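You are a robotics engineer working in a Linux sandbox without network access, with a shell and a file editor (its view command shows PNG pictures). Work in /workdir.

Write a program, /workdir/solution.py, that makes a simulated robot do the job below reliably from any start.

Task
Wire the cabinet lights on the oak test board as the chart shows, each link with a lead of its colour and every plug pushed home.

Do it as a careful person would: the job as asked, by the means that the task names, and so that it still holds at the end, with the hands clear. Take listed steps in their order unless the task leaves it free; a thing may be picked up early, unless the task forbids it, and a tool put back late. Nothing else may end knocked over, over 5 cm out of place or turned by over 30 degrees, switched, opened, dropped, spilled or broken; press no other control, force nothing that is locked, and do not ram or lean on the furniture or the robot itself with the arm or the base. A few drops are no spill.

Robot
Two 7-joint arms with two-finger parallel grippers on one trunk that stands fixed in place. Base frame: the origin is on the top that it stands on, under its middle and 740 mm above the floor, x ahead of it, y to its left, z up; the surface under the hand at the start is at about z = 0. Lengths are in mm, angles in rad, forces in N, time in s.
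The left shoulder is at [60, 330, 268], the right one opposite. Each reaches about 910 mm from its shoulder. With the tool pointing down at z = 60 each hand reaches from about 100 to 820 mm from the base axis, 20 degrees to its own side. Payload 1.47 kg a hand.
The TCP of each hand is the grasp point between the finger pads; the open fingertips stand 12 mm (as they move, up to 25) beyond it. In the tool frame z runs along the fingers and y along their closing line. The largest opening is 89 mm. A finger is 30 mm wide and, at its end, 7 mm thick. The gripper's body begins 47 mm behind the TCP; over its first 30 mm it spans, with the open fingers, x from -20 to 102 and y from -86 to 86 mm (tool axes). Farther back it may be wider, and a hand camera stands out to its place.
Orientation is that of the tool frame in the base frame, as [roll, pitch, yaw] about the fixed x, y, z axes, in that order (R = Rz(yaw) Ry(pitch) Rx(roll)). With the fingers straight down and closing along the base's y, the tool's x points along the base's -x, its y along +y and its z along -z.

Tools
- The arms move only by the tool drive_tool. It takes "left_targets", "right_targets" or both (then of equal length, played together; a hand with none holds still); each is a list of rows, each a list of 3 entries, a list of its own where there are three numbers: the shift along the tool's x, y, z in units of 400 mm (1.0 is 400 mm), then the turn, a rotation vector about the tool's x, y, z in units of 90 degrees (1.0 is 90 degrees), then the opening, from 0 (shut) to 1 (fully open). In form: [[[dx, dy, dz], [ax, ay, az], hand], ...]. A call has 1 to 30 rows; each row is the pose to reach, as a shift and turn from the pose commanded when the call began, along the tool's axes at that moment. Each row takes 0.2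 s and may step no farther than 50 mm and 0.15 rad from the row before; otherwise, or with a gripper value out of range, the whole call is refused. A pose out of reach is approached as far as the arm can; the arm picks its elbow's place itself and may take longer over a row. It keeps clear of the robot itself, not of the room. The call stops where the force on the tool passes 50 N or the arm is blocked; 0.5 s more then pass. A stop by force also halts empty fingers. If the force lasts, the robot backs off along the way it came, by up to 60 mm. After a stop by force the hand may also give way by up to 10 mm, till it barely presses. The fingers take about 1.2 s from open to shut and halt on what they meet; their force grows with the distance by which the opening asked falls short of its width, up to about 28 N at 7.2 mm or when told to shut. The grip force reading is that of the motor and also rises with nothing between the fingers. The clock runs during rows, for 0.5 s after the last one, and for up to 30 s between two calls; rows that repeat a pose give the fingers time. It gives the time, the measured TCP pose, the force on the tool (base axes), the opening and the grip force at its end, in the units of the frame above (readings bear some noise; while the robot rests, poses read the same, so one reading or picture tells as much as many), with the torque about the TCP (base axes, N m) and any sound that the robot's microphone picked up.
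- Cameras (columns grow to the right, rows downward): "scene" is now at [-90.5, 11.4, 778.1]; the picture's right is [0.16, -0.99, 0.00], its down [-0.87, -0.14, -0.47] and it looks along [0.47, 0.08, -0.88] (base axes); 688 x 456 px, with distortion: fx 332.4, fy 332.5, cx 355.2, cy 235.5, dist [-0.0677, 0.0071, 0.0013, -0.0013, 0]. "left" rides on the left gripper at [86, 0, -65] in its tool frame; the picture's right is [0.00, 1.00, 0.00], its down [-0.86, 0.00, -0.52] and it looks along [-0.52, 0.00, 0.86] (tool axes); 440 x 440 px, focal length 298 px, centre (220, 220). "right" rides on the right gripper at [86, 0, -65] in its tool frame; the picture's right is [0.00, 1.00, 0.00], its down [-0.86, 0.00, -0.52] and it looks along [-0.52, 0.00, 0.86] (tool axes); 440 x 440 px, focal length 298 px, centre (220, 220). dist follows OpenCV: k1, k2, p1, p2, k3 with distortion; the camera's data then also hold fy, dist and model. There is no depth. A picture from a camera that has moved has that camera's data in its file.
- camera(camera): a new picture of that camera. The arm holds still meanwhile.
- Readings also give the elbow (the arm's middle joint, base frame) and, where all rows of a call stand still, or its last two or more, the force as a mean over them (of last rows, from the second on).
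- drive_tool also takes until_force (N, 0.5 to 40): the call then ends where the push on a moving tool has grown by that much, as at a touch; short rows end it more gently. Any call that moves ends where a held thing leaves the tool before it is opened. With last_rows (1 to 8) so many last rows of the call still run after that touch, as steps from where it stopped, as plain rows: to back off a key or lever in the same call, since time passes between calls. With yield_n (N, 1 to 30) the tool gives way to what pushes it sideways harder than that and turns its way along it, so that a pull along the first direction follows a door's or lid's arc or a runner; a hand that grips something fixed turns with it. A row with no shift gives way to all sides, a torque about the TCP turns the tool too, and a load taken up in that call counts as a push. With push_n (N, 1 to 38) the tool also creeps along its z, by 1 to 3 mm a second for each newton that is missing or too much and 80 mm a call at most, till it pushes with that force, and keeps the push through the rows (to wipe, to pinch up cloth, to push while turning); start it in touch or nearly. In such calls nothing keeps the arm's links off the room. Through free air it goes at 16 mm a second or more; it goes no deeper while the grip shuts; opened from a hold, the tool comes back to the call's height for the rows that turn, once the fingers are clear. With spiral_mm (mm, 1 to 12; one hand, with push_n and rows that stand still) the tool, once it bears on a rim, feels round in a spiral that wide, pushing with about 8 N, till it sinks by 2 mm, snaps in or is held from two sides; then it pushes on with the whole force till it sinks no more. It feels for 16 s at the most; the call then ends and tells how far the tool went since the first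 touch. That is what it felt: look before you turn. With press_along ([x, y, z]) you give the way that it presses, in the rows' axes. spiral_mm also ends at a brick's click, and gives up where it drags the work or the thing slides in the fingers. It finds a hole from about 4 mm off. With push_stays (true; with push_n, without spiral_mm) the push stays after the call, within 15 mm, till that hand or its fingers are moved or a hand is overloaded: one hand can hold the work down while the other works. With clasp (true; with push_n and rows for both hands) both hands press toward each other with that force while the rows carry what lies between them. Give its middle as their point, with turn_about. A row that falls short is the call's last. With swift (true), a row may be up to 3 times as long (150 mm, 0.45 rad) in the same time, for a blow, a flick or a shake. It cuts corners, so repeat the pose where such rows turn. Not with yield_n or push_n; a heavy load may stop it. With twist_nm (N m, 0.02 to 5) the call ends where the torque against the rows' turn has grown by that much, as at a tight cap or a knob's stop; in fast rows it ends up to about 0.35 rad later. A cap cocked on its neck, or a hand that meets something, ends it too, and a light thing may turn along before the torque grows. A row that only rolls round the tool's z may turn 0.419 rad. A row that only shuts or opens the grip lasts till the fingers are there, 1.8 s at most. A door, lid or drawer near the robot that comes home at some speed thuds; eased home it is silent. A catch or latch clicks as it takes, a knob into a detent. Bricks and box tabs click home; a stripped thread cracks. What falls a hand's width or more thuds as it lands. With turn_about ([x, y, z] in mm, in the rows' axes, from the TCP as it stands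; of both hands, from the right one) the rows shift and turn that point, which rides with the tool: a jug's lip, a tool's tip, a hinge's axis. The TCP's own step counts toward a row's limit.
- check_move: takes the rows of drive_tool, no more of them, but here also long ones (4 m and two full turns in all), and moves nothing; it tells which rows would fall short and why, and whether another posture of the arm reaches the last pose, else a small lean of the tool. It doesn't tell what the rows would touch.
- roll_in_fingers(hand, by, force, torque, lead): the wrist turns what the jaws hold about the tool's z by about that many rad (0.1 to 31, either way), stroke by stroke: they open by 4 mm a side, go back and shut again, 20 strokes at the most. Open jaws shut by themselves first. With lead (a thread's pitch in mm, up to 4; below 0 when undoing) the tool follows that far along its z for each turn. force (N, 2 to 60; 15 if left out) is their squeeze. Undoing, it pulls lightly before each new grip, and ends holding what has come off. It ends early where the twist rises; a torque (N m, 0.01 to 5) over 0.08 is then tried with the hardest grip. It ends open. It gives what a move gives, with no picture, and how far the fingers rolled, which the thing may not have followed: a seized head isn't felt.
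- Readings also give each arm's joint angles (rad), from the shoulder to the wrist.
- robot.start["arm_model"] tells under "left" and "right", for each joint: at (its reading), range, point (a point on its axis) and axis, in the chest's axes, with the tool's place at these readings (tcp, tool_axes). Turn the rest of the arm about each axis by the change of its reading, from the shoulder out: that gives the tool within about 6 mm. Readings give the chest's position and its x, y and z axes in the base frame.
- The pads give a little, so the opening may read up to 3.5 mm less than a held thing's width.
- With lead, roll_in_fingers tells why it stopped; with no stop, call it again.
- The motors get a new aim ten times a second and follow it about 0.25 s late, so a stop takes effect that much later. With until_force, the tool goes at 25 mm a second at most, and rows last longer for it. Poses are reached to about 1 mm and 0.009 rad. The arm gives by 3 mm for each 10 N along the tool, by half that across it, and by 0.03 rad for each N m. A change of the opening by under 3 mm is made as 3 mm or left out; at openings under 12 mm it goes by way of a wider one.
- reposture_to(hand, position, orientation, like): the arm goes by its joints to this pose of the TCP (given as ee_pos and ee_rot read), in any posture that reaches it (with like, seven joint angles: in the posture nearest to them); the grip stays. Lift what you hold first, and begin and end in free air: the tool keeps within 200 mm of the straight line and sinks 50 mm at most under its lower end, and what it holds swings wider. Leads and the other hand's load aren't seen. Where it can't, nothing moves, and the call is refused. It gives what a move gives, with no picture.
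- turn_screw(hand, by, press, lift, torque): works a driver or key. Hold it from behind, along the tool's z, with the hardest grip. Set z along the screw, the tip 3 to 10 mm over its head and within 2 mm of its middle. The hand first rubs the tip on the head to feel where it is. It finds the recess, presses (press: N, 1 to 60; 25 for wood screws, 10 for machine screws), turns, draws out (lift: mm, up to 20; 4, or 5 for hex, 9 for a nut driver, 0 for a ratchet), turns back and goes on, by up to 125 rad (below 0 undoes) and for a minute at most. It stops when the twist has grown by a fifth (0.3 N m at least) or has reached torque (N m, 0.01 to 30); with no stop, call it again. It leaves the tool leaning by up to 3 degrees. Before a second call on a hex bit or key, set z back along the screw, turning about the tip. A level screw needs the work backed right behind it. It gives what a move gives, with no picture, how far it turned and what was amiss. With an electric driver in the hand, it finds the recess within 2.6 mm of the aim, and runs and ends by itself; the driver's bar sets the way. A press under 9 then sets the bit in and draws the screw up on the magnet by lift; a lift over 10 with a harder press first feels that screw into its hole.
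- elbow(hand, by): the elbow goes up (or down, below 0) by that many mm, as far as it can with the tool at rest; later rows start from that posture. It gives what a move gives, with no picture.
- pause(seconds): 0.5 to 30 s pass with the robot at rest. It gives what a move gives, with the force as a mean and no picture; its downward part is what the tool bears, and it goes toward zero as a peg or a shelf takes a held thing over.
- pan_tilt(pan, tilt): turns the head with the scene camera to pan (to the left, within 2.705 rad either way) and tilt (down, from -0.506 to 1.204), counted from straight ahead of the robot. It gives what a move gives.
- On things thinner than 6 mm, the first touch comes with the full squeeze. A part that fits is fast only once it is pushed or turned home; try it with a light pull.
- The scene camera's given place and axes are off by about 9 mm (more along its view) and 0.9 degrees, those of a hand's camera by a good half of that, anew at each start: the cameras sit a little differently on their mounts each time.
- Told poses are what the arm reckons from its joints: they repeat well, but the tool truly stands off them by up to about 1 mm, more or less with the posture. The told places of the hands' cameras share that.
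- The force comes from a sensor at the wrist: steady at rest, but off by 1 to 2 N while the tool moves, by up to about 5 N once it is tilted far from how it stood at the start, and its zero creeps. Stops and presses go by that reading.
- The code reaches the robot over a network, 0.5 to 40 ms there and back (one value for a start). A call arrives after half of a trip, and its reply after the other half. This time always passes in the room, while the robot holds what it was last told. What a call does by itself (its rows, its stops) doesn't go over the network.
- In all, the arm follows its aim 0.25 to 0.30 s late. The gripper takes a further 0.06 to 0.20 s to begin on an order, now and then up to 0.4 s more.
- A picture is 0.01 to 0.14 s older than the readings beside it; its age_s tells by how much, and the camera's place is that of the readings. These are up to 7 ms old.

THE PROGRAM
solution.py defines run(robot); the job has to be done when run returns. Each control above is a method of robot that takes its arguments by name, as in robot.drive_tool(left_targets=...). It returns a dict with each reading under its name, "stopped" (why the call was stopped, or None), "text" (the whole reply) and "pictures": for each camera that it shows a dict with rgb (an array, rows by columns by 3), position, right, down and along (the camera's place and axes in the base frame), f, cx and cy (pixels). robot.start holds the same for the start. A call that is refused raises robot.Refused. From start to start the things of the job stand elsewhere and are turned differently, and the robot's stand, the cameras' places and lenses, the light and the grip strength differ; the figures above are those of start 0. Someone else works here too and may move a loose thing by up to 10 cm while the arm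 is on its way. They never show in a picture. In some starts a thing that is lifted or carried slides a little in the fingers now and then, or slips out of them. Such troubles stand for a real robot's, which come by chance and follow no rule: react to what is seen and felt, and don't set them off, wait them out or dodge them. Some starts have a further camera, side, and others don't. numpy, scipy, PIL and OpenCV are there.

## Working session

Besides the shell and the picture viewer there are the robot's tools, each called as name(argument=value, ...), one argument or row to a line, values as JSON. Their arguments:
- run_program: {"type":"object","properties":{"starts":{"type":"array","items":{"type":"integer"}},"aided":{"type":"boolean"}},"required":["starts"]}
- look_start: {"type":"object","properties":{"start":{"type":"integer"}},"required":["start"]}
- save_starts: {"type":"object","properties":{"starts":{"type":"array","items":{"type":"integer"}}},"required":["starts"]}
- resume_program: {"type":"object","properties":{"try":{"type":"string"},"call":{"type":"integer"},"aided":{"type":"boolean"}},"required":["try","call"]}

Start 0 reads:
t: 0.0
left_ee_pos: [386.5, 254.2, 307.3]
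left_ee_rot: [3.14, 0.0, 3.14]
left_force: [0.0, 0.0, 0.0]
left_ft_torque: [0.0, 0.0, 0.0]
left_opening: 88.8
left_gripper_force: 0.0
left_joint angles: [1.199, -0.705, -0.705, 2.251, -0.436, 1.477, -2.475]
left_elbow: [34.1, 491.0, 516.8]
right_ee_pos: [446.6, -121.8, 280.5]
right_ee_rot: [-3.142, 0.0, -3.141]
right_force: [0.0, 0.0, 0.0]
right_ft_torque: [0.0, 0.0, 0.0]
right_opening: 88.8
right_gripper_force: 0.0
right_joint angles: [0.738, -0.134, -0.23, 2.032, -0.033, 1.241, -2.62]
right_elbow: [77.0, -331.1, 564.9]
chest position: [-0.1, -0.0, 268.1]
chest axes: [[1.0, 0.0, 0.0], [0.0, 1.0, 0.0], [0.0, 0.0, 1.0]]
head pan, tilt: [0.162, 1.08]
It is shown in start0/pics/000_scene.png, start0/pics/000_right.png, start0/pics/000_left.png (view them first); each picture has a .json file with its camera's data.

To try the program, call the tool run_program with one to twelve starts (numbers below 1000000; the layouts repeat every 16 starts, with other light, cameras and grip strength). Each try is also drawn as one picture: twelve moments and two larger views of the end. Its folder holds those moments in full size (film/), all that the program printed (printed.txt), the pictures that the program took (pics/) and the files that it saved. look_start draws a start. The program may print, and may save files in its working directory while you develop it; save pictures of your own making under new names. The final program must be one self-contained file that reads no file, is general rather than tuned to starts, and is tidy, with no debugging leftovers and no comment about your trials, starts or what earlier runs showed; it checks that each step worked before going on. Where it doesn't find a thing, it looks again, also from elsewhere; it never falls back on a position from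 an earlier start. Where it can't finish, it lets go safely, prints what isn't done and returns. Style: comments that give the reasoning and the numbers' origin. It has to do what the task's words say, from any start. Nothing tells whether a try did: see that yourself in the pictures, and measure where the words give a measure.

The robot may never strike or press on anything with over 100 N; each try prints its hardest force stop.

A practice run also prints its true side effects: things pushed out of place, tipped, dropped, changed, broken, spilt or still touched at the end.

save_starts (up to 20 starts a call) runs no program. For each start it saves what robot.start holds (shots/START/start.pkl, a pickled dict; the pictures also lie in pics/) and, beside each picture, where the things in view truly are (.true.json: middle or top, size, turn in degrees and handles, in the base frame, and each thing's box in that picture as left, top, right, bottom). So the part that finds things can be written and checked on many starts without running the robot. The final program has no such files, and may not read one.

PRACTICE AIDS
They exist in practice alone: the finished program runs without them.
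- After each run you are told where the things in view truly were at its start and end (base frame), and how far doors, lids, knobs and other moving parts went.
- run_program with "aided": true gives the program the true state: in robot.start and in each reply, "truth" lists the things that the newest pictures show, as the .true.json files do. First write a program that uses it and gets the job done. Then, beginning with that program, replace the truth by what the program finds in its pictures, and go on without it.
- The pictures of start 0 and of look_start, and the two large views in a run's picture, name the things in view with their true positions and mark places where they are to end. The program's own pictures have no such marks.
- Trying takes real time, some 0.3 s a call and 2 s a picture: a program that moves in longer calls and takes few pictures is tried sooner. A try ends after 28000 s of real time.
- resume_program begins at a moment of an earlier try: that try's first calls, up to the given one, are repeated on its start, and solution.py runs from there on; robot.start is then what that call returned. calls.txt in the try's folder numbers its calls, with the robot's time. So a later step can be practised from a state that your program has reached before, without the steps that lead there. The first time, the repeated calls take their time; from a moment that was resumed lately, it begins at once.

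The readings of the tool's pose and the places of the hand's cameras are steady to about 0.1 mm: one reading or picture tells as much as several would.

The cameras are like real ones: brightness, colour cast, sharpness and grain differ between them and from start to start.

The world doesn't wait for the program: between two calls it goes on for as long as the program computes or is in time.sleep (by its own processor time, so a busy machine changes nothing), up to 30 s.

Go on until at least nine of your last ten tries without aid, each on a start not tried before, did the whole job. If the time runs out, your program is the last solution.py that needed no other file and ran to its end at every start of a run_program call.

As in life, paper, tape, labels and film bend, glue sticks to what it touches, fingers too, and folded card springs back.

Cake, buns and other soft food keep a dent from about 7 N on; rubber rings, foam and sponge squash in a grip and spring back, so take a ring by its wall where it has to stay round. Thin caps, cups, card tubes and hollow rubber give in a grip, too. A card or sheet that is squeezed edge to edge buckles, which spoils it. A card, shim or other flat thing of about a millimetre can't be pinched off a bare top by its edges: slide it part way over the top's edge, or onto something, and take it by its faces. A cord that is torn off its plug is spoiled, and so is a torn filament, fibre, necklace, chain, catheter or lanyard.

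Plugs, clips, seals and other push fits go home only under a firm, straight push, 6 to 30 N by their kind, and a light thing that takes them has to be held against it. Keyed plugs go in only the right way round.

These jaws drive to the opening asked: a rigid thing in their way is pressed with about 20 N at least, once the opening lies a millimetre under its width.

```bash
cd /workdir; ls -laR . | head -50; cat start0/pics/*.json; nproc; free -g; python3 -c "import cv2, numpy, scipy; print(cv2.__version__, numpy.__version__, scipy.__version__)"
```

```text
.:
total 16
drwxr-xr-x  4 agent agent 4096 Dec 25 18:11 .
drwxr-xr-x 22 root  root  4096 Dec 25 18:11 ..
drwxr-xr-x  2 agent agent 4096 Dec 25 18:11 pics
drwxr-xr-x  3 agent agent 4096 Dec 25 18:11 start0

./pics:
total 8
drwxr-xr-x 2 agent agent 4096 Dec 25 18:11 .
drwxr-xr-x 4 agent agent 4096 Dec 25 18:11 ..

./start0:
total 12
drwxr-xr-x 3 agent agent 4096 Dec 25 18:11 .
drwxr-xr-x 4 agent agent 4096 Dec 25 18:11 ..
drwxr-xr-x 2 agent agent 4096 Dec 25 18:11 pics

./start0/pics:
total 1052
drwxr-xr-x 2 agent agent   4096 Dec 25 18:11 .
drwxr-xr-x 3 agent agent   4096 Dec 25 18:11 ..
-rw-r--r-- 1 agent agent    191 Jan  1  1970 000_left.json
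-rw-r--r-- 1 agent agent 312876 Jan  1  1970 000_left.png
-rw-r--r-- 1 agent agent    194 Jan  1  1970 000_right.json
-rw-r--r-- 1 agent agent 298965 Jan  1  1970 000_right.png
-rw-r--r-- 1 agent agent    272 Jan  1  1970 000_scene.json
-rw-r--r-- 1 agent agent 439843 Jan  1  1970 000_scene.png
{"position": [299.6, 255.2, 372.5], "right": [0.0006, 1.0, 0.002], "down": [0.8561, -0.0015, 0.5168], "along": [0.5168, 0.0014, -0.8561], "f": 297.6, "cx": 220.0, "cy": 220.0, "age_s": 0.026}{"position": [359.8, -120.4, 344.4], "right": [-0.0006, 1.0, -0.0003], "down": [0.8559, 0.0006, 0.5172], "along": [0.5172, 0.0001, -0.8559], "f": 297.6, "cx": 220.0, "cy": 220.0, "age_s": 0.025}{"position": [-90.5, 11.4, 778.1], "right": [0.1621, -0.9868, 0.0], "down": [-0.8703, -0.143, -0.4713], "along": [0.4651, 0.0764, -0.8819], "f": 332.4, "cx": 355.2, "cy": 235.5, "fy": 332.5, "dist": [-0.0677, 0.0071, 0.0013, -0.0013, 0], "model": "radial", "age_s": 0.046}2
               total        used        free      shared  buff/cache   available
Mem:               3           0           3           0           0           3
Swap:              0           0           0
4.12.0 2.3.5 1.16.1
```

View /workdir/start0/pics/000_scene.png

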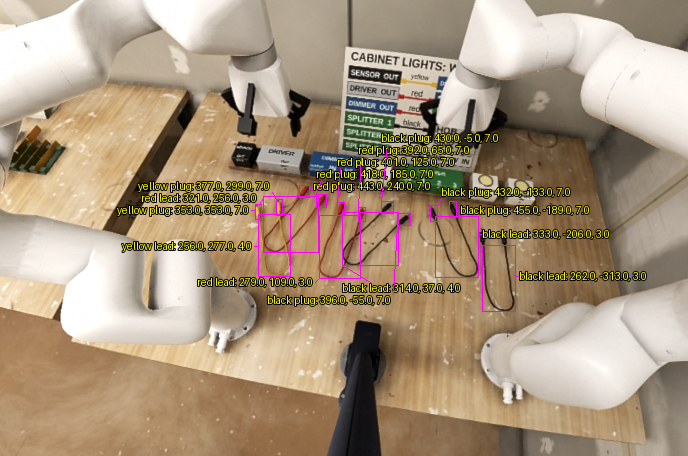

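View /workdir/start0/pics/000_right.png

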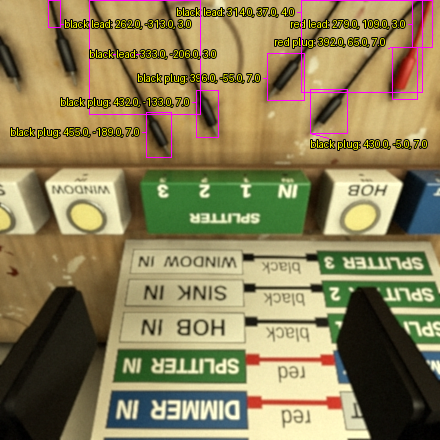

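View /workdir/start0/pics/000_left.png

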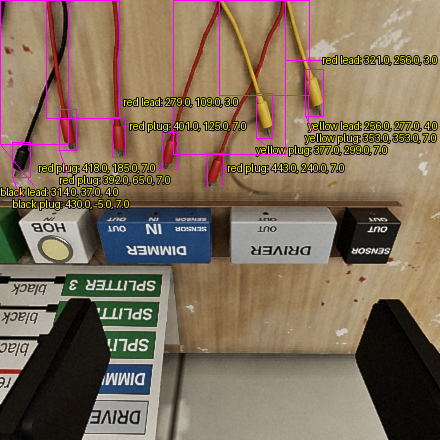

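save_starts(
  starts=[0,1,2,3,4,5,6,7,8,9,10,11,12,13,14,15],
)

```text
shots/0: start.pkl, pics/000_scene.true.json, pics/000_right.true.json, pics/000_left.true.json
shots/1: start.pkl, pics/000_scene.true.json, pics/000_right.true.json, pics/000_left.true.json
shots/2: start.pkl, pics/000_scene.true.json, pics/000_right.true.json, pics/000_left.true.json
shots/3: start.pkl, pics/000_scene.true.json, pics/000_right.true.json, pics/000_left.true.json
shots/4: start.pkl, pics/000_scene.true.json, pics/000_right.true.json, pics/000_left.true.json
shots/5: start.pkl, pics/000_scene.true.json, pics/000_right.true.json, pics/000_left.true.json
shots/6: start.pkl, pics/000_scene.true.json, pics/000_right.true.json, pics/000_left.true.json
shots/7: start.pkl, pics/000_scene.true.json, pics/000_right.true.json, pics/000_left.true.json
shots/8: start.pkl, pics/000_scene.true.json, pics/000_right.true.json, pics/000_left.true.json
shots/9: start.pkl, pics/000_scene.true.json, pics/000_right.true.json, pics/000_left.true.json
shots/10: start.pkl, pics/000_scene.true.json, pics/000_right.true.json, pics/000_left.true.json
shots/11: start.pkl, pics/000_scene.true.json, pics/000_right.true.json, pics/000_left.true.json
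shots/12: start.pkl, pics/000_scene.true.json, pics/000_right.true.json, pics/000_left.true.json
shots/13: start.pkl, pics/000_scene.true.json, pics/000_right.true.json, pics/000_left.true.json
shots/14: start.pkl, pics/000_scene.true.json, pics/000_right.true.json, pics/000_left.true.json
shots/15: start.pkl, pics/000_scene.true.json, pics/000_right.true.json, pics/000_left.true.json
```

```bash
cd /workdir; ls shots/*/pics | head -60; cat shots/0/pics/000_scene.true.json; python3 -c "
import pickle
s=pickle.load(open('shots/0/start.pkl','rb'))
for k,v in s.items():
    if k=='pictures':
        for c,p in v.items():
            print(c,{a:(b.shape if a=='rgb' else b) for a,b in p.items()})
    else: print(k,repr(v))
"
```

```text
shots/0/pics:
000_left.json
000_left.png
000_left.true.json
000_right.json
000_right.png
000_right.true.json
000_scene.json
000_scene.png
000_scene.true.json

shots/1/pics:
000_left.json
000_left.png
000_left.true.json
000_right.json
000_right.png
000_right.true.json
000_scene.json
000_scene.png
000_scene.true.json

shots/10/pics:
000_left.json
000_left.png
000_left.true.json
000_right.json
000_right.png
000_right.true.json
000_scene.json
000_scene.png
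000_scene.true.json

shots/11/pics:
000_left.json
000_left.png
000_left.true.json
000_right.json
000_right.png
000_right.true.json
000_scene.json
000_scene.png
000_scene.true.json

shots/12/pics:
000_left.json
000_left.png
000_left.true.json
000_right.json
000_right.png
000_right.true.json
000_scene.json
000_scene.png
000_scene.true.json

shots/13/pics:
000_left.json
000_left.png
000_left.true.json
000_right.json
{"time_s": 0.0, "things": [{"name": "yellow lead", "centre": [256.0, 277.0, 4.0], "corners": [[202.0, 226.0, 4.0], [354.0, 291.0, 7.0], [331.0, 342.0, 7.0], [178.0, 266.0, 2.0]], "top_z": 7.0, "box": [258, 214, 290, 276]}, {"name": "yellow plug", "centre": [353.0, 353.0, 7.0], "size": [13.0, 13.0, 52.0], "yaw": -65.0, "tilt": 90, "foot_top_z": [0.0, 13.0], "box": [255, 204, 261, 219]}, {"name": "yellow plug", "centre": [377.0, 299.0, 7.0], "size": [13.0, 13.0, 52.0], "yaw": -70.0, "tilt": 89, "foot_top_z": [-1.0, 14.0], "box": [276, 199, 282, 215]}, {"name": "red lead", "centre": [321.0, 256.0, 3.0], "corners": [[398.0, 191.0, 6.0], [422.0, 247.0, 7.0], [262.0, 308.0, 5.0], [243.0, 266.0, 3.0]], "top_z": 7.0, "box": [263, 196, 318, 252]}, {"name": "red plug", "centre": [443.0, 240.0, 7.0], "size": [13.0, 13.0, 48.0], "yaw": -109.0, "tilt": 90, "foot_top_z": [0.0, 13.0], "box": [299, 185, 309, 197]}, {"name": "red plug", "centre": [418.0, 185.0, 7.0], "size": [13.0, 13.0, 48.0], "yaw": -109.0, "tilt": 90, "foot_top_z": [-1.0, 14.0], "box": [316, 194, 326, 207]}, {"name": "red lead", "centre": [279.0, 109.0, 3.0], "corners": [[370.0, 67.0, 8.0], [379.0, 127.0, 7.0], [208.0, 142.0, 2.0], [202.0, 97.0, 2.0]], "top_z": 8.0, "box": [319, 215, 360, 278]}, {"name": "red plug", "centre": [401.0, 125.0, 7.0], "size": [13.0, 13.0, 48.0], "yaw": -96.0, "tilt": 90, "foot_top_z":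 [0.0, 13.0], "box": [337, 202, 344, 215]}, {"name": "red plug", "centre": [392.0, 65.0, 7.0], "size": [13.0, 13.0, 48.0], "yaw": -94.0, "tilt": 88, "foot_top_z": [0.0, 15.0], "box": [358, 207, 365, 221]}, {"name": "black lead", "centre": [314.0, 37.0, 4.0], "corners": [[376.0, -41.0, 7.0], [409.0, 8.0, 6.0], [261.0, 93.0, 5.0], [237.0, 60.0, 6.0]], "top_z": 7.0, "box": [342, 212, 398, 265]}, {"name": "black plug", "centre": [430.0, -5.0, 7.0], "size": [13.0, 13.0, 52.0], "yaw": -123.0, "tilt": 90, "foot_top_z": [-1.0, 14.0], "box": [381, 201, 393, 213]}, {"name": "black plug", "centre": [396.0, -55.0, 7.0], "size": [13.0, 13.0, 52.0], "yaw": -126.0, "tilt": 90, "foot_top_z": [0.0, 13.0], "box": [397, 213, 410, 225]}, {"name": "black lead", "centre": [333.0, -206.0, 3.0], "corners": [[271.0, -257.0, 2.0], [433.0, -198.0, 7.0], [410.0, -142.0, 7.0], [259.0, -215.0, 2.0]], "top_z": 7.0, "box": [435, 216, 478, 277]}, {"name": "black plug", "centre": [432.0, -133.0, 7.0], "size": [13.0, 13.0, 52.0], "yaw": -68.0, "tilt": 90, "foot_top_z": [0.0, 13.0], "box": [430, 205, 437, 221]}, {"name": "black plug", "centre": [455.0, -189.0, 7.0], "size": [13.0, 13.0, 52.0], "yaw": -68.0, "tilt": 90, "foot_top_z": [0.0, 13.0], "box": [449, 201, 456, 217]}, {"name": "black lead", "centre": [262.0, -313.0, 3.0], "corners": [[188.0, -343.0, 2.0], [360.0, -334.0, 7.0], [355.0, -274.0, 7.0], [186.0, -303.0, 2.0]], "top_z": 7.0, "box": [482, 245, 515, 311]}]}stopped None
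text 't: 0.0\nleft_ee_pos: [386.5, 254.2, 307.3]\nleft_ee_rot: [3.14, 0.0, 3.14]\nleft_force: [0.0, 0.0, 0.0]\nleft_ft_torque: [0.0, 0.0, 0.0]\nleft_opening: 88.8\nleft_gripper_force: 0.0\nleft_joint angles: [1.199, -0.705, -0.705, 2.251, -0.436, 1.477, -2.475]\nleft_elbow: [34.1, 491.0, 516.8]\nright_ee_pos: [446.6, -121.8, 280.5]\nright_ee_rot: [-3.142, 0.0, -3.141]\nright_force: [0.0, 0.0, 0.0]\nright_ft_torque: [0.0, 0.0, 0.0]\nright_opening: 88.8\nright_gripper_force: 0.0\nright_joint angles: [0.738, -0.134, -0.23, 2.032, -0.033, 1.241, -2.62]\nright_elbow: [77.0, -331.1, 564.9]\nchest position: [-0.1, -0.0, 268.1]\nchest axes: [[1.0, 0.0, 0.0], [0.0, 1.0, 0.0], [0.0, 0.0, 1.0]]\nhead pan, tilt: [0.162, 1.08]'
t 0.0
left_ee_pos [386.5, 254.2, 307.3]
left_ee_rot [3.14, 0.0, 3.14]
left_force [0.0, 0.0, 0.0]
left_ft_torque [0.0, 0.0, 0.0]
left_opening 88.8
left_gripper_force 0.0
left_joint angles [1.199, -0.705, -0.705, 2.251, -0.436, 1.477, -2.475]
left_elbow [34.1, 491.0, 516.8]
right_ee_pos [446.6, -121.8, 280.5]
right_ee_rot [-3.142, 0.0, -3.141]
right_force [0.0, 0.0, 0.0]
right_ft_torque [0.0, 0.0, 0.0]
right_opening 88.8
right_gripper_force 0.0
right_joint angles [0.738, -0.134, -0.23, 2.032, -0.033, 1.241, -2.62]
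right_elbow [77.0, -331.1, 564.9]
chest position [-0.1, -0.0, 268.1]
chest axes [[1.0, 0.0, 0.0], [0.0, 1.0, 0.0], [0.0, 0.0, 1.0]]
head pan, tilt [0.162, 1.08]
scene {'position': array([-90.5,  11.4, 778.1]), 'right': array([ 0.1621, -0.9868,  0.    ]), 'down': array([-0.8703, -0.143 , -0.4713]), 'along': array([ 0.4651,  0.0764, -0.8819]), 'f': 332.4, 'cx': 355.2, 'cy': 235.5, 'fy': 332.5, 'dist': array([-0.0677,  0.0071,  0.0013, -0.0013,  0.    ]), 'model': 'radial', 'age_s': 0.046, 'rgb': (456, 688, 3)}
right {'position': array([ 359.8, -120.4,  344.4]), 'right': array([-6.e-04,  1.e+00, -3.e-04]), 'down': array([8.559e-01, 6.000e-04, 5.172e-01]), 'along': array([ 5.172e-01,  1.000e-04, -8.559e-01]), 'f': 297.6, 'cx': 220.0, 'cy': 220.0, 'age_s': 0.025, 'rgb': (440, 440, 3)}
left {'position': array([299.6, 255.2, 372.5]), 'right': array([6.e-04, 1.e+00, 2.e-03]), 'down': array([ 0.8561, -0.0015,  0.5168]), 'along': array([ 0.5168,  0.0014, -0.8561]), 'f': 297.6, 'cx': 220.0, 'cy': 220.0, 'age_s': 0.026, 'rgb': (440, 440, 3)}
arm_model {'left': {'at': [1.19852, -0.70441, -0.70511, 2.25113, -0.43651, 1.47602, -2.47488], 'range': [[-3.05433, 3.05433], [-2.02458, 2.05949], [-3.05433, 3.05433], [-0.05236, 3.15905], [-3.05433, 3.05433], [-1.65806, 3.10669], [-3.05433, 3.05433]], 'point': [[60.0, 330.0, 0.0], [60.0, 330.0, 0.0], [-9.0, 506.7, 223.3], [33.8, 490.7, 249.2], [327.0, 301.1, 286.2], [327.0, 301.1, 286.2], [386.6, 254.2, 189.1]], 'axis': [[0.0, 0.0, -1.0], [0.9315, 0.3637, 0.0], [0.2355, -0.6032, -0.762], [0.5297, 0.7371, -0.4197], [-0.7816, 0.6164, 0.0961], [0.6194, 0.7851, 0.0013], [0.0004, -0.002, 1.0]], 'slides': [False, False, False, False, False, False, False], 'tcp': [386.6, 254.5, 39.3], 'tool_axes': [[-1.0, 0.0013, 0.0004], [0.0013, 1.0, 0.002], [-0.0004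, 0.002, -1.0]]}, 'right': {'at': [0.73915, -0.13387, -0.23056, 2.03209, -0.03246, 1.24041, -2.62026], 'range': [[-3.05433, 3.05433], [-2.02458, 2.05949], [-3.05433, 3.05433], [-0.05236, 3.15905], [-3.05433, 3.05433], [-1.65806, 3.10669], [-3.05433, 3.05433]], 'point': [[60.0, -330.0, 0.0], [60.0, -330.0, 0.0], [31.1, -356.4, 290.4], [76.6, -331.1, 297.2], [380.6, -159.5, 259.3], [380.6, -159.5, 259.3], [446.5, -121.7, 162.3]], 'axis': [[0.0, 0.0, 1.0], [-0.6736, 0.7391, 0.0], [-0.0987, -0.0899, 0.991], [-0.4885, 0.872, 0.0305], [0.8203, 0.4709, -0.3247], [-0.4979, 0.8672, -0.0003], [-0.0001, -0.0004, -1.0]], 'slides': [False, False, False, False, False, False, False], 'tcp': [446.5, -121.7, 12.5], 'tool_axes': [[-1.0, 0.0001, 0.0001], [0.0001, 1.0, -0.0004], [-0.0001, -0.0004, -1.0]]}}
```

```bash
cd /workdir; mkdir -p tmp; python3 -c "
import pickle, cv2, numpy as np
ims=[]
for i in range(16):
    s=pickle.load(open(f'shots/{i}/start.pkl','rb'))
    print(i,list(s['pictures']),s['left_ee_pos'],s['right_ee_pos'],s['head pan, tilt'],s['chest position'],s['pictures']['scene']['position'],s['pictures']['scene']['f'],s['pictures']['scene']['rgb'].shape,s['pictures']['left']['f'],s['pictures']['left']['rgb'].shape, s['left_ee_rot'],s['right_ee_rot'])
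    ims.append(s['pictures']['scene']['rgb'][:,:,::-1])
for k in range(4):
    a=np.vstack([np.hstack(ims[4*k:4*k+2]),np.hstack(ims[4*k+2:4*k+4])])
    cv2.imwrite(f'tmp/sc{k}.png',a)
"
```

```text
0 ['scene', 'right', 'left'] [386.5, 254.2, 307.3] [446.6, -121.8, 280.5] [0.162, 1.08] [-0.1, -0.0, 268.1] [-90.5  11.4 778.1] 332.4 (456, 688, 3) 297.6 (440, 440, 3) [3.14, 0.0, 3.14] [-3.142, 0.0, -3.141]
1 ['scene', 'right', 'left'] [380.1, 95.4, 317.1] [391.4, -246.2, 282.7] [-0.051, 1.047] [-0.0, -0.1, 268.1] [-87.   -3.6 780.6] 383.7 (456, 688, 3) 297.6 (440, 440, 3) [3.141, 0.0, -3.141] [3.14, -0.002, -3.142]
2 ['scene', 'right', 'left'] [438.9, 147.0, 296.2] [466.6, -320.4, 281.0] [-0.133, 1.037] [-0.0, -0.1, 268.1] [-86.7  -9.7 781.3] 330.1 (456, 688, 3) 297.6 (440, 440, 3) [-3.141, 0.0, -3.142] [-3.141, 0.0, 3.141]
3 ['scene', 'right', 'left'] [563.5, 15.6, 238.1] [456.8, -400.4, 255.0] [-0.325, 1.056] [-0.0, -0.1, 268.1] [-91.5 -23.1 779.8] 383.1 (456, 688, 3) 297.6 (440, 440, 3) [3.14, 0.002, 3.142] [-3.14, 0.0, -3.14]
4 ['scene', 'right', 'left'] [391.5, 245.9, 308.9] [379.9, -94.6, 297.8] [-0.077, 1.087] [0.1, -0.0, 267.9] [-90.3  -5.3 777.5] 343.3 (456, 688, 3) 297.6 (440, 440, 3) [-3.142, 0.002, 3.141] [3.136, -0.002, 3.133]
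5 ['scene', 'right', 'left'] [321.2, 633.3, 269.3] [434.4, -159.7, 266.9] [-0.038, 1.051] [-0.0, 0.1, 267.9] [-87.3  -2.7 780.2] 307.4 (456, 688, 3) 297.6 (440, 440, 3) [-3.14, 0.002, -3.14] [-3.141, 0.0, 3.14]
6 ['scene', 'right', 'left'] [431.5, 167.2, 250.0] [425.9, -180.7, 258.3] [0.066, 1.049] [-0.0, -0.1, 268.0] [-87.2   4.8 780.3] 381.9 (456, 688, 3) 297.6 (440, 440, 3) [-3.142, -0.002, -3.14] [-3.141, 0.0, 3.14]
7 ['scene', 'right', 'left'] [366.2, 283.1, 347.8] [447.5, -118.1, 284.7] [0.176, 1.042] [-0.1, -0.0, 267.8] [-87.7  12.8 780.9] 404.0 (456, 688, 3) 297.6 (440, 440, 3) [-3.14, 0.0, 3.14] [3.141, 0.0, -3.141]
8 ['scene', 'right', 'left'] [424.1, 183.6, 305.5] [382.8, -80.3, 298.9] [0.141, 1.098] [-0.1, 0.0, 268.0] [-91.6   9.7 776.9] 329.4 (456, 688, 3) 297.6 (440, 440, 3) [3.14, -0.002, 3.138] [-3.141, 0.0, 3.14]
9 ['scene', 'right', 'left'] [373.1, 118.1, 316.4] [400.2, -232.5, 268.3] [-0.072, 1.037] [-0.0, -0.0, 267.9] [-86.3  -5.3 781.2] 328.1 (456, 688, 3) 297.6 (440, 440, 3) [-3.142, 0.0, 3.14] [-3.14, 0.0, -3.142]
10 ['scene', 'right', 'left'] [445.3, 126.3, 240.1] [472.9, -303.0, 263.3] [-0.129, 1.03] [-0.1, 0.1, 268.0] [-86.3  -9.6 781.7] 353.4 (456, 688, 3) 297.6 (440, 440, 3) [3.141, 0.0, 3.14] [-3.14, 0.0, -3.141]
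11 ['scene', 'right', 'left'] [454.5, 87.9, 270.2] [416.4, -202.2, 289.5] [-0.129, 1.087] [-0.1, 0.0, 268.1] [-90.6  -9.  777.6] 380.4 (456, 688, 3) 297.6 (440, 440, 3) [-3.141, 0.0, -3.141] [3.142, 0.0, 3.14]
12 ['scene', 'right', 'left'] [385.8, 65.3, 335.3] [408.3, -218.0, 317.6] [-0.208, 1.091] [0.1, 0.1, 268.1] [-91.8 -14.3 777.4] 380.7 (456, 688, 3) 297.6 (440, 440, 3) [-3.142, 0.0, 3.138] [-3.142, 0.002, 3.14]
13 ['scene', 'right', 'left'] [407.1, 274.5, 278.3] [451.1, -101.9, 246.1] [0.234, 1.066] [-0.0, 0.0, 267.9] [-90.4  16.6 779.1] 315.7 (456, 688, 3) 297.6 (440, 440, 3) [-3.141, 0.0, -3.142] [3.141, 0.0, -3.14]
14 ['scene', 'right', 'left'] [441.2, 139.9, 252.5] [410.6, -214.0, 307.3] [-0.239, 1.1] [-0.0, -0.1, 268.1] [-93.1 -16.3 776.7] 314.3 (456, 688, 3) 297.6 (440, 440, 3) [-3.141, -0.002, 3.141] [3.141, 0.0, 3.14]
15 ['scene', 'right', 'left'] [456.2, 310.3, 241.5] [378.8, -98.9, 306.8] [-0.051, 1.065] [0.0, -0.1, 268.1] [-88.4  -3.6 779.3] 316.1 (456, 688, 3) 297.6 (440, 440, 3) [-3.142, 0.002, -3.141] [-3.142, 0.0, 3.142]
```

View /workdir/tmp/sc0.png

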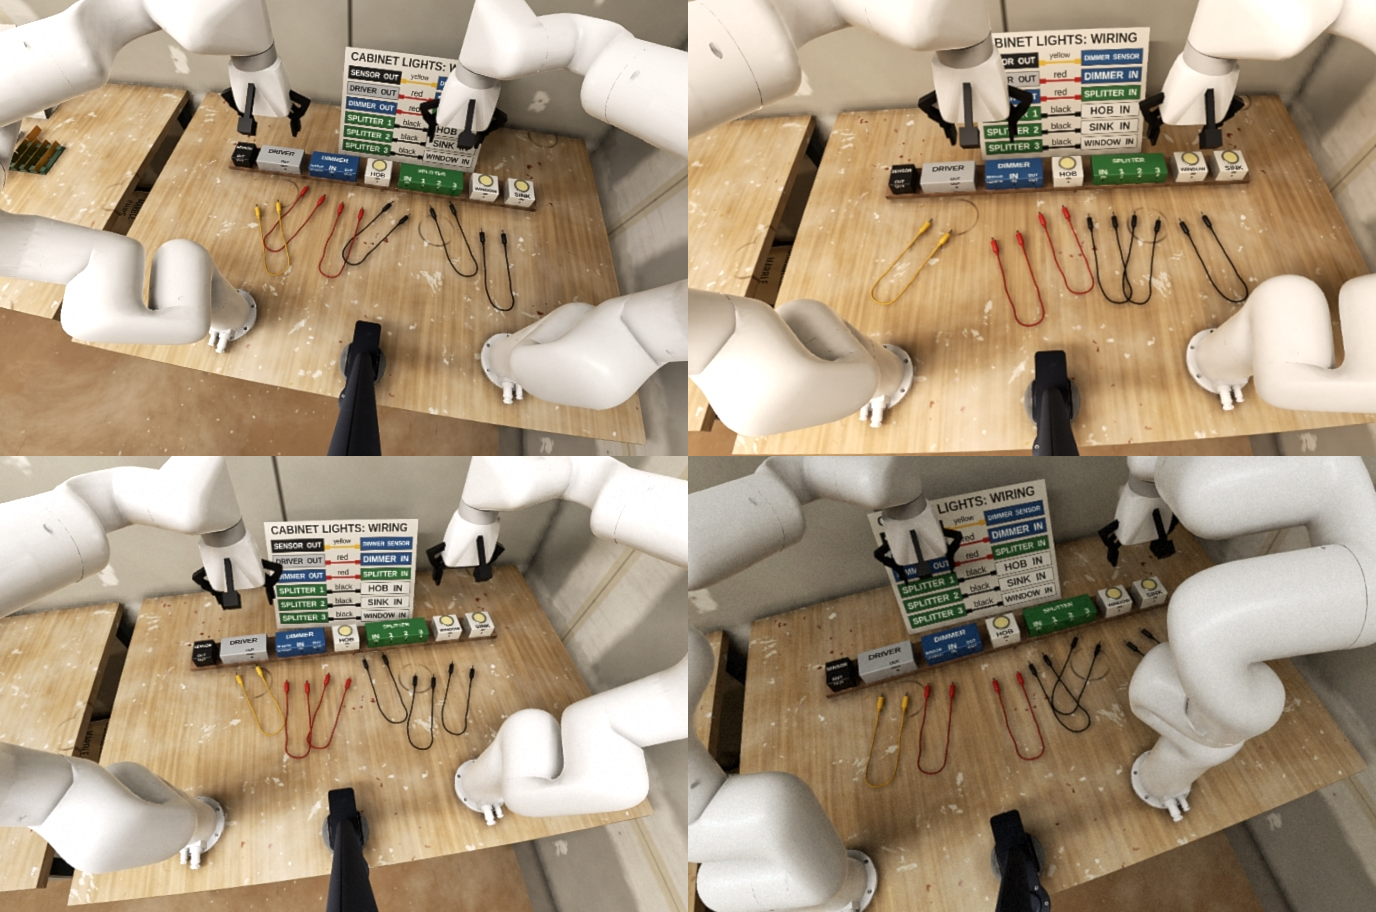

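View /workdir/tmp/sc1.png

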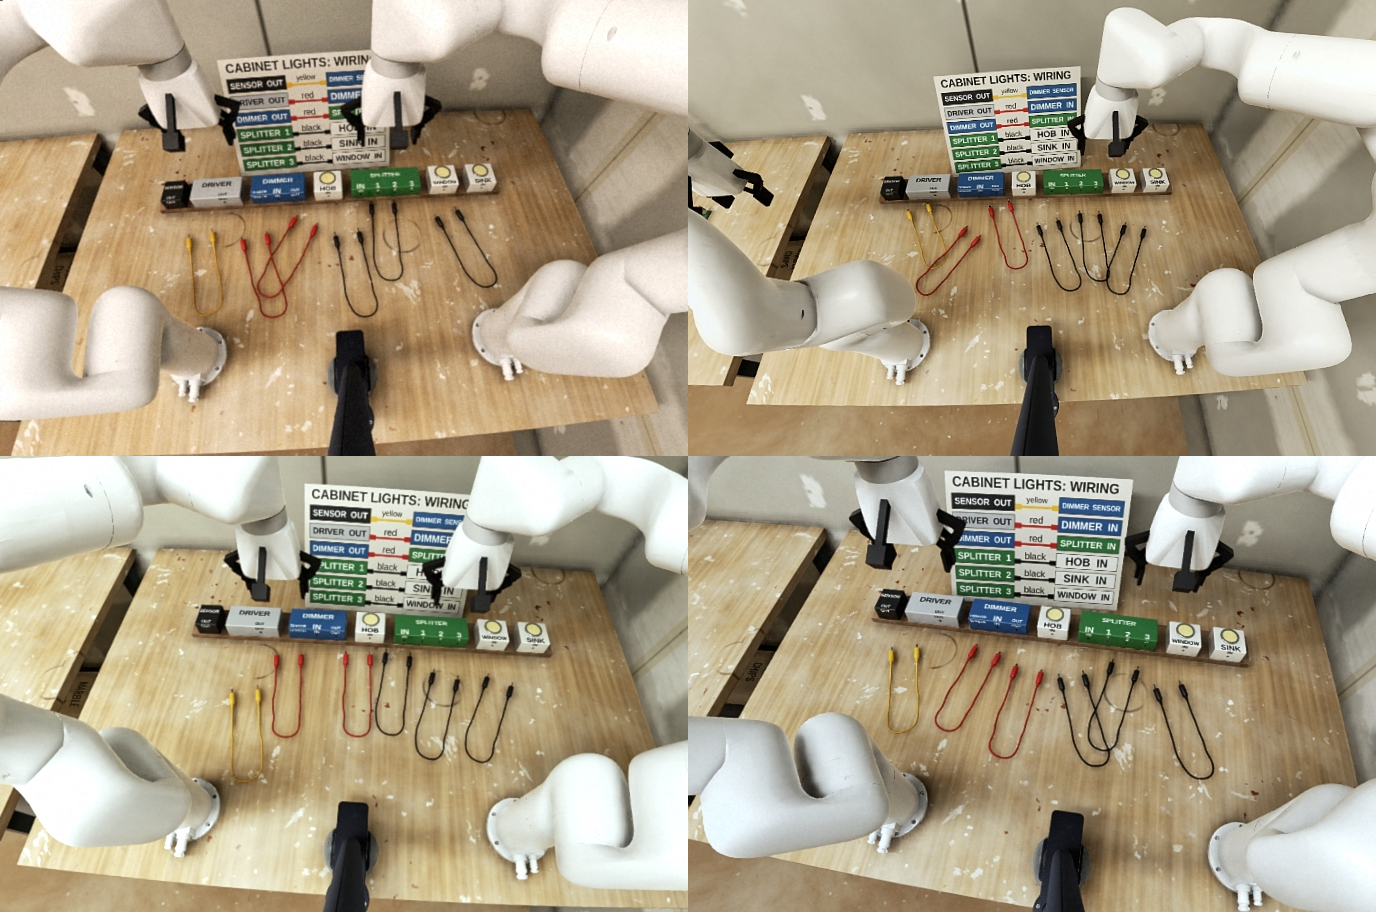

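View /workdir/tmp/sc2.png

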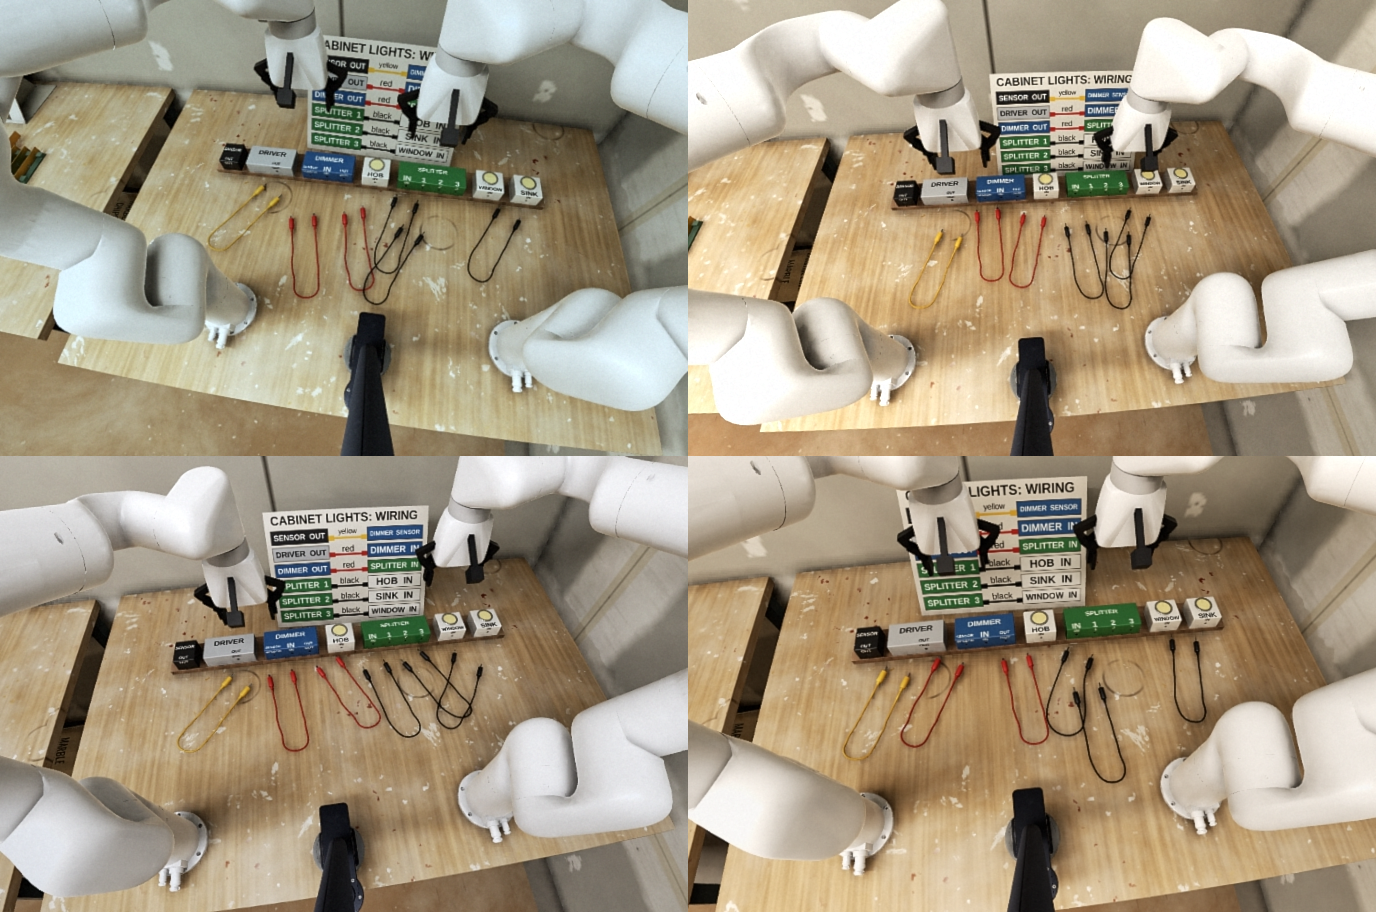

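View /workdir/tmp/sc3.png

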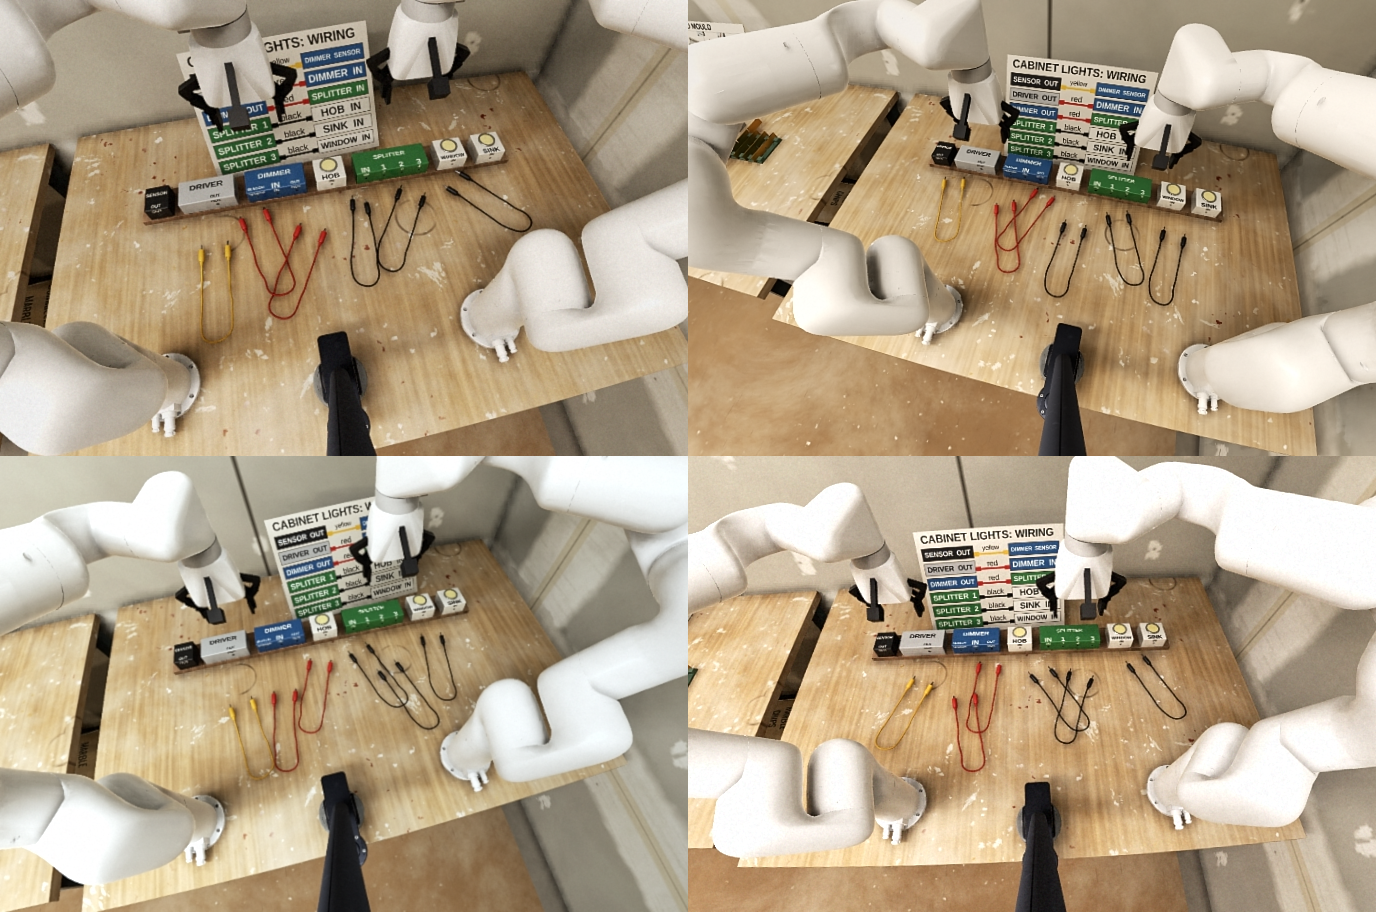

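```bash
cd /workdir; python3 -c "
import pickle, cv2, numpy as np, json, glob
s=pickle.load(open('shots/7/start.pkl','rb'))
im=s['pictures']['scene']['rgb'][:,:,::-1]
cv2.imwrite('tmp/a.png',cv2.resize(im[10:330,170:580],None,fx=3.4,fy=3.4,interpolation=cv2.INTER_CUBIC))
names=set()
for i in range(16):
    t=json.load(open(f'shots/{i}/pics/000_scene.true.json'))
    for x in t['things']: names.add(x['name'])
    print(i,[(x['name'][0],int(x['centre'][0]),int(x['centre'][1]),int(x['centre'][2]),int(x['yaw']),int(x['tilt']),int(x['size'][2])) for x in t['things'] if 'plug' in x['name']])
print(names)
"
```

```text
0 [('y', 353, 353, 7, -65, 90, 52), ('y', 377, 299, 7, -70, 89, 52), ('r', 443, 240, 7, -109, 90, 48), ('r', 418, 185, 7, -109, 90, 48), ('r', 401, 125, 7, -96, 90, 48), ('r', 392, 65, 7, -94, 88, 48), ('b', 430, -5, 7, -123, 90, 52), ('b', 396, -55, 7, -126, 90, 52), ('b', 432, -133, 7, -68, 90, 52), ('b', 455, -189, 7, -68, 90, 52)]
1 [('y', 400, 279, 7, -124, 90, 52), ('y', 367, 229, 7, -124, 90, 52), ('r', 338, 113, 7, -74, 90, 48), ('r', 355, 55, 7, -74, 90, 48), ('r', 404, 2, 7, -75, 90, 48), ('r', 420, -56, 7, -75, 90, 48), ('b', 391, -110, 7, -88, 90, 52), ('b', 391, -168, 7, -89, 90, 52), ('b', 391, -215, 6, -104, 90, 52), ('b', 375, -268, 7, -110, 90, 52)]
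2 [('y', 440, 247, 7, -68, 90, 52), ('y', 462, 191, 7, -68, 90, 52), ('r', 396, 115, 7, -91, 90, 48), ('r', 386, 59, 7, -91, 90, 48), ('r', 406, 2, 7, -109, 90, 48), ('r', 384, -54, 6, -113, 90, 48), ('b', 446, -112, 7, -82, 90, 52), ('b', 453, -171, 7, -81, 90, 52), ('b', 370, -242, 7, -107, 90, 52), ('b', 359, -292, 7, -107, 90, 52)]
3 [('y', 435, 214, 7, -107, 90, 52), ('y', 417, 157, 7, -107, 90, 52), ('r', 428, 102, 7, -107, 90, 48), ('r', 411, 45, 7, -107, 90, 48), ('r', 390, -58, 7, -89, 90, 48), ('r', 390, -118, 7, -89, 90, 48), ('b', 408, -156, 7, -83, 90, 52), ('b', 422, -197, 7, -81, 88, 52), ('b', 452, -283, 7, -128, 90, 52), ('b', 412, -329, 7, -127, 90, 52)]
4 [('y', 342, 394, 7, -76, 90, 52), ('y', 356, 336, 7, -76, 90, 52), ('r', 326, 253, 7, -74, 90, 48), ('r', 338, 193, 7, -77, 89, 48), ('r', 384, 131, 6, -119, 90, 48), ('r', 356, 77, 6, -113, 90, 48), ('b', 323, 20, 7, -82, 90, 52), ('b', 331, -39, 7, -82, 90, 52), ('b', 412, -76, 7, -91, 90, 52), ('b', 411, -136, 7, -91, 90, 52)]
5 [('y', 440, 384, 7, -64, 90, 52), ('y', 464, 329, 7, -66, 90, 52), ('r', 373, 215, 7, -121, 89, 48), ('r', 341, 175, 7, -125, 90, 48), ('r', 441, 135, 7, -74, 90, 48), ('r', 458, 78, 7, -74, 90, 48), ('b', 374, -8, 7, -75, 90, 52), ('b', 389, -66, 7, -75, 90, 52), ('b', 411, -130, 7, -89, 90, 52), ('b', 407, -190, 6, -90, 90, 52)]
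6 [('y', 317, 296, 7, -78, 90, 52), ('y', 330, 237, 7, -78, 90, 52), ('r', 428, 210, 7, -84, 90, 48), ('r', 434, 151, 7, -84, 90, 48), ('r', 443, 41, 7, -87, 90, 48), ('r', 445, -19, 7, -87, 90, 48), ('b', 456, -56, 7, -96, 90, 52), ('b', 449, -116, 7, -96, 90, 52), ('b', 405, -170, 7, -105, 90, 52), ('b', 390, -228, 7, -105, 90, 52)]
7 [('y', 393, 454, 7, -73, 90, 52), ('y', 411, 396, 7, -73, 90, 52), ('r', 433, 265, 7, -103, 90, 48), ('r', 419, 206, 7, -103, 90, 48), ('r', 391, 158, 7, -96, 90, 48), ('r', 385, 99, 7, -96, 90, 48), ('b', 378, 49, 7, -70, 90, 52), ('b', 396, -5, 7, -70, 88, 52), ('b', 438, -59, 6, -100, 90, 52), ('b', 425, -117, 6, -102, 90, 52)]
8 [('y', 393, 348, 7, -121, 90, 52), ('y', 362, 297, 7, -121, 90, 52), ('r', 300, 237, 7, -75, 90, 48), ('r', 315, 179, 7, -75, 90, 48), ('r', 331, 101, 7, -78, 90, 48), ('r', 357, 56, 7, -79, 90, 48), ('b', 405, -24, 7, -102, 90, 52), ('b', 394, -82, 7, -102, 90, 52), ('b', 315, -44, 6, -114, 90, 52), ('b', 302, -97, 6, -118, 90, 52)]
9 [('y', 388, 241, 7, -109, 90, 52), ('y', 369, 184, 7, -109, 90, 52), ('r', 447, 137, 7, -86, 90, 48), ('r', 452, 77, 7, -86, 90, 48), ('r', 430, 7, 7, -103, 90, 48), ('r', 416, -52, 7, -103, 90, 48), ('b', 383, -115, 7, -86, 90, 52), ('b', 387, -175, 7, -86, 90, 52), ('b', 361, -223, 7, -97, 90, 52), ('b', 346, -284, 7, -100, 90, 52)]
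10 [('y', 445, 240, 7, -128, 90, 52), ('y', 409, 192, 7, -128, 90, 52), ('r', 427, 128, 7, -82, 90, 48), ('r', 436, 69, 7, -82, 90, 48), ('r', 439, -4, 7, -65, 90, 48), ('r', 465, -58, 7, -65, 90, 48), ('b', 417, -121, 7, -75, 90, 52), ('b', 432, -179, 7, -75, 90, 52), ('b', 428, -232, 6, -64, 90, 52), ('b', 455, -285, 6, -61, 90, 52)]
11 [('y', 396, 315, 7, -113, 90, 52), ('y', 373, 259, 7, -113, 90, 52), ('r', 413, 188, 7, -114, 90, 48), ('r', 388, 133, 7, -114, 90, 48), ('r', 388, 27, 7, -83, 90, 48), ('r', 395, -33, 7, -83, 90, 48), ('b', 402, -119, 7, -116, 90, 52), ('b', 376, -173, 7, -116, 90, 52), ('b', 290, -128, 7, -86, 90, 52), ('b', 294, -188, 7, -86, 90, 52)]
12 [('y', 331, 256, 7, -91, 90, 52), ('y', 329, 196, 7, -91, 90, 52), ('r', 390, 157, 6, -77, 90, 48), ('r', 405, 99, 6, -76, 90, 48), ('r', 345, 34, 7, -118, 88, 48), ('r', 319, -19, 7, -118, 90, 48), ('b', 393, -106, 7, -100, 90, 52), ('b', 377, -138, 7, -92, 90, 52), ('b', 400, -223, 6, -121, 90, 52), ('b', 368, -274, 6, -122, 90, 52)]
13 [('y', 432, 462, 7, -76, 90, 52), ('y', 446, 404, 7, -76, 90, 52), ('r', 376, 274, 7, -74, 90, 48), ('r', 398, 226, 7, -73, 90, 48), ('r', 458, 180, 7, -107, 90, 48), ('r', 440, 125, 7, -111, 90, 48), ('b', 364, 70, 7, -95, 90, 52), ('b', 359, 11, 7, -95, 90, 52), ('b', 419, -51, 7, -71, 90, 52), ('b', 438, -108, 7, -71, 90, 52)]
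14 [('y', 325, 230, 7, -80, 90, 52), ('y', 335, 170, 7, -80, 90, 52), ('r', 336, 114, 7, -96, 90, 48), ('r', 329, 56, 7, -104, 90, 48), ('r', 418, 0, 7, -110, 90, 48), ('r', 397, -56, 7, -110, 90, 48), ('b', 413, -127, 7, -72, 90, 52), ('b', 431, -184, 7, -72, 90, 52), ('b', 334, -191, 6, -72, 90, 52), ('b', 351, -249, 7, -74, 90, 52)]
15 [('y', 400, 356, 7, -112, 90, 52), ('y', 377, 300, 7, -112, 90, 52), ('r', 327, 221, 7, -79, 90, 48), ('r', 338, 164, 7, -83, 90, 48), ('r', 442, 160, 7, -98, 90, 48), ('r', 434, 101, 7, -98, 90, 48), ('b', 399, -1, 6, -55, 90, 52), ('b', 417, -60, 6, -59, 90, 52), ('b', 404, -106, 7, -107, 88, 52), ('b', 377, -165, 6, -117, 90, 52)]
{'black plug', 'yellow plug', 'red lead', 'red plug', 'yellow lead', 'black lead'}
```

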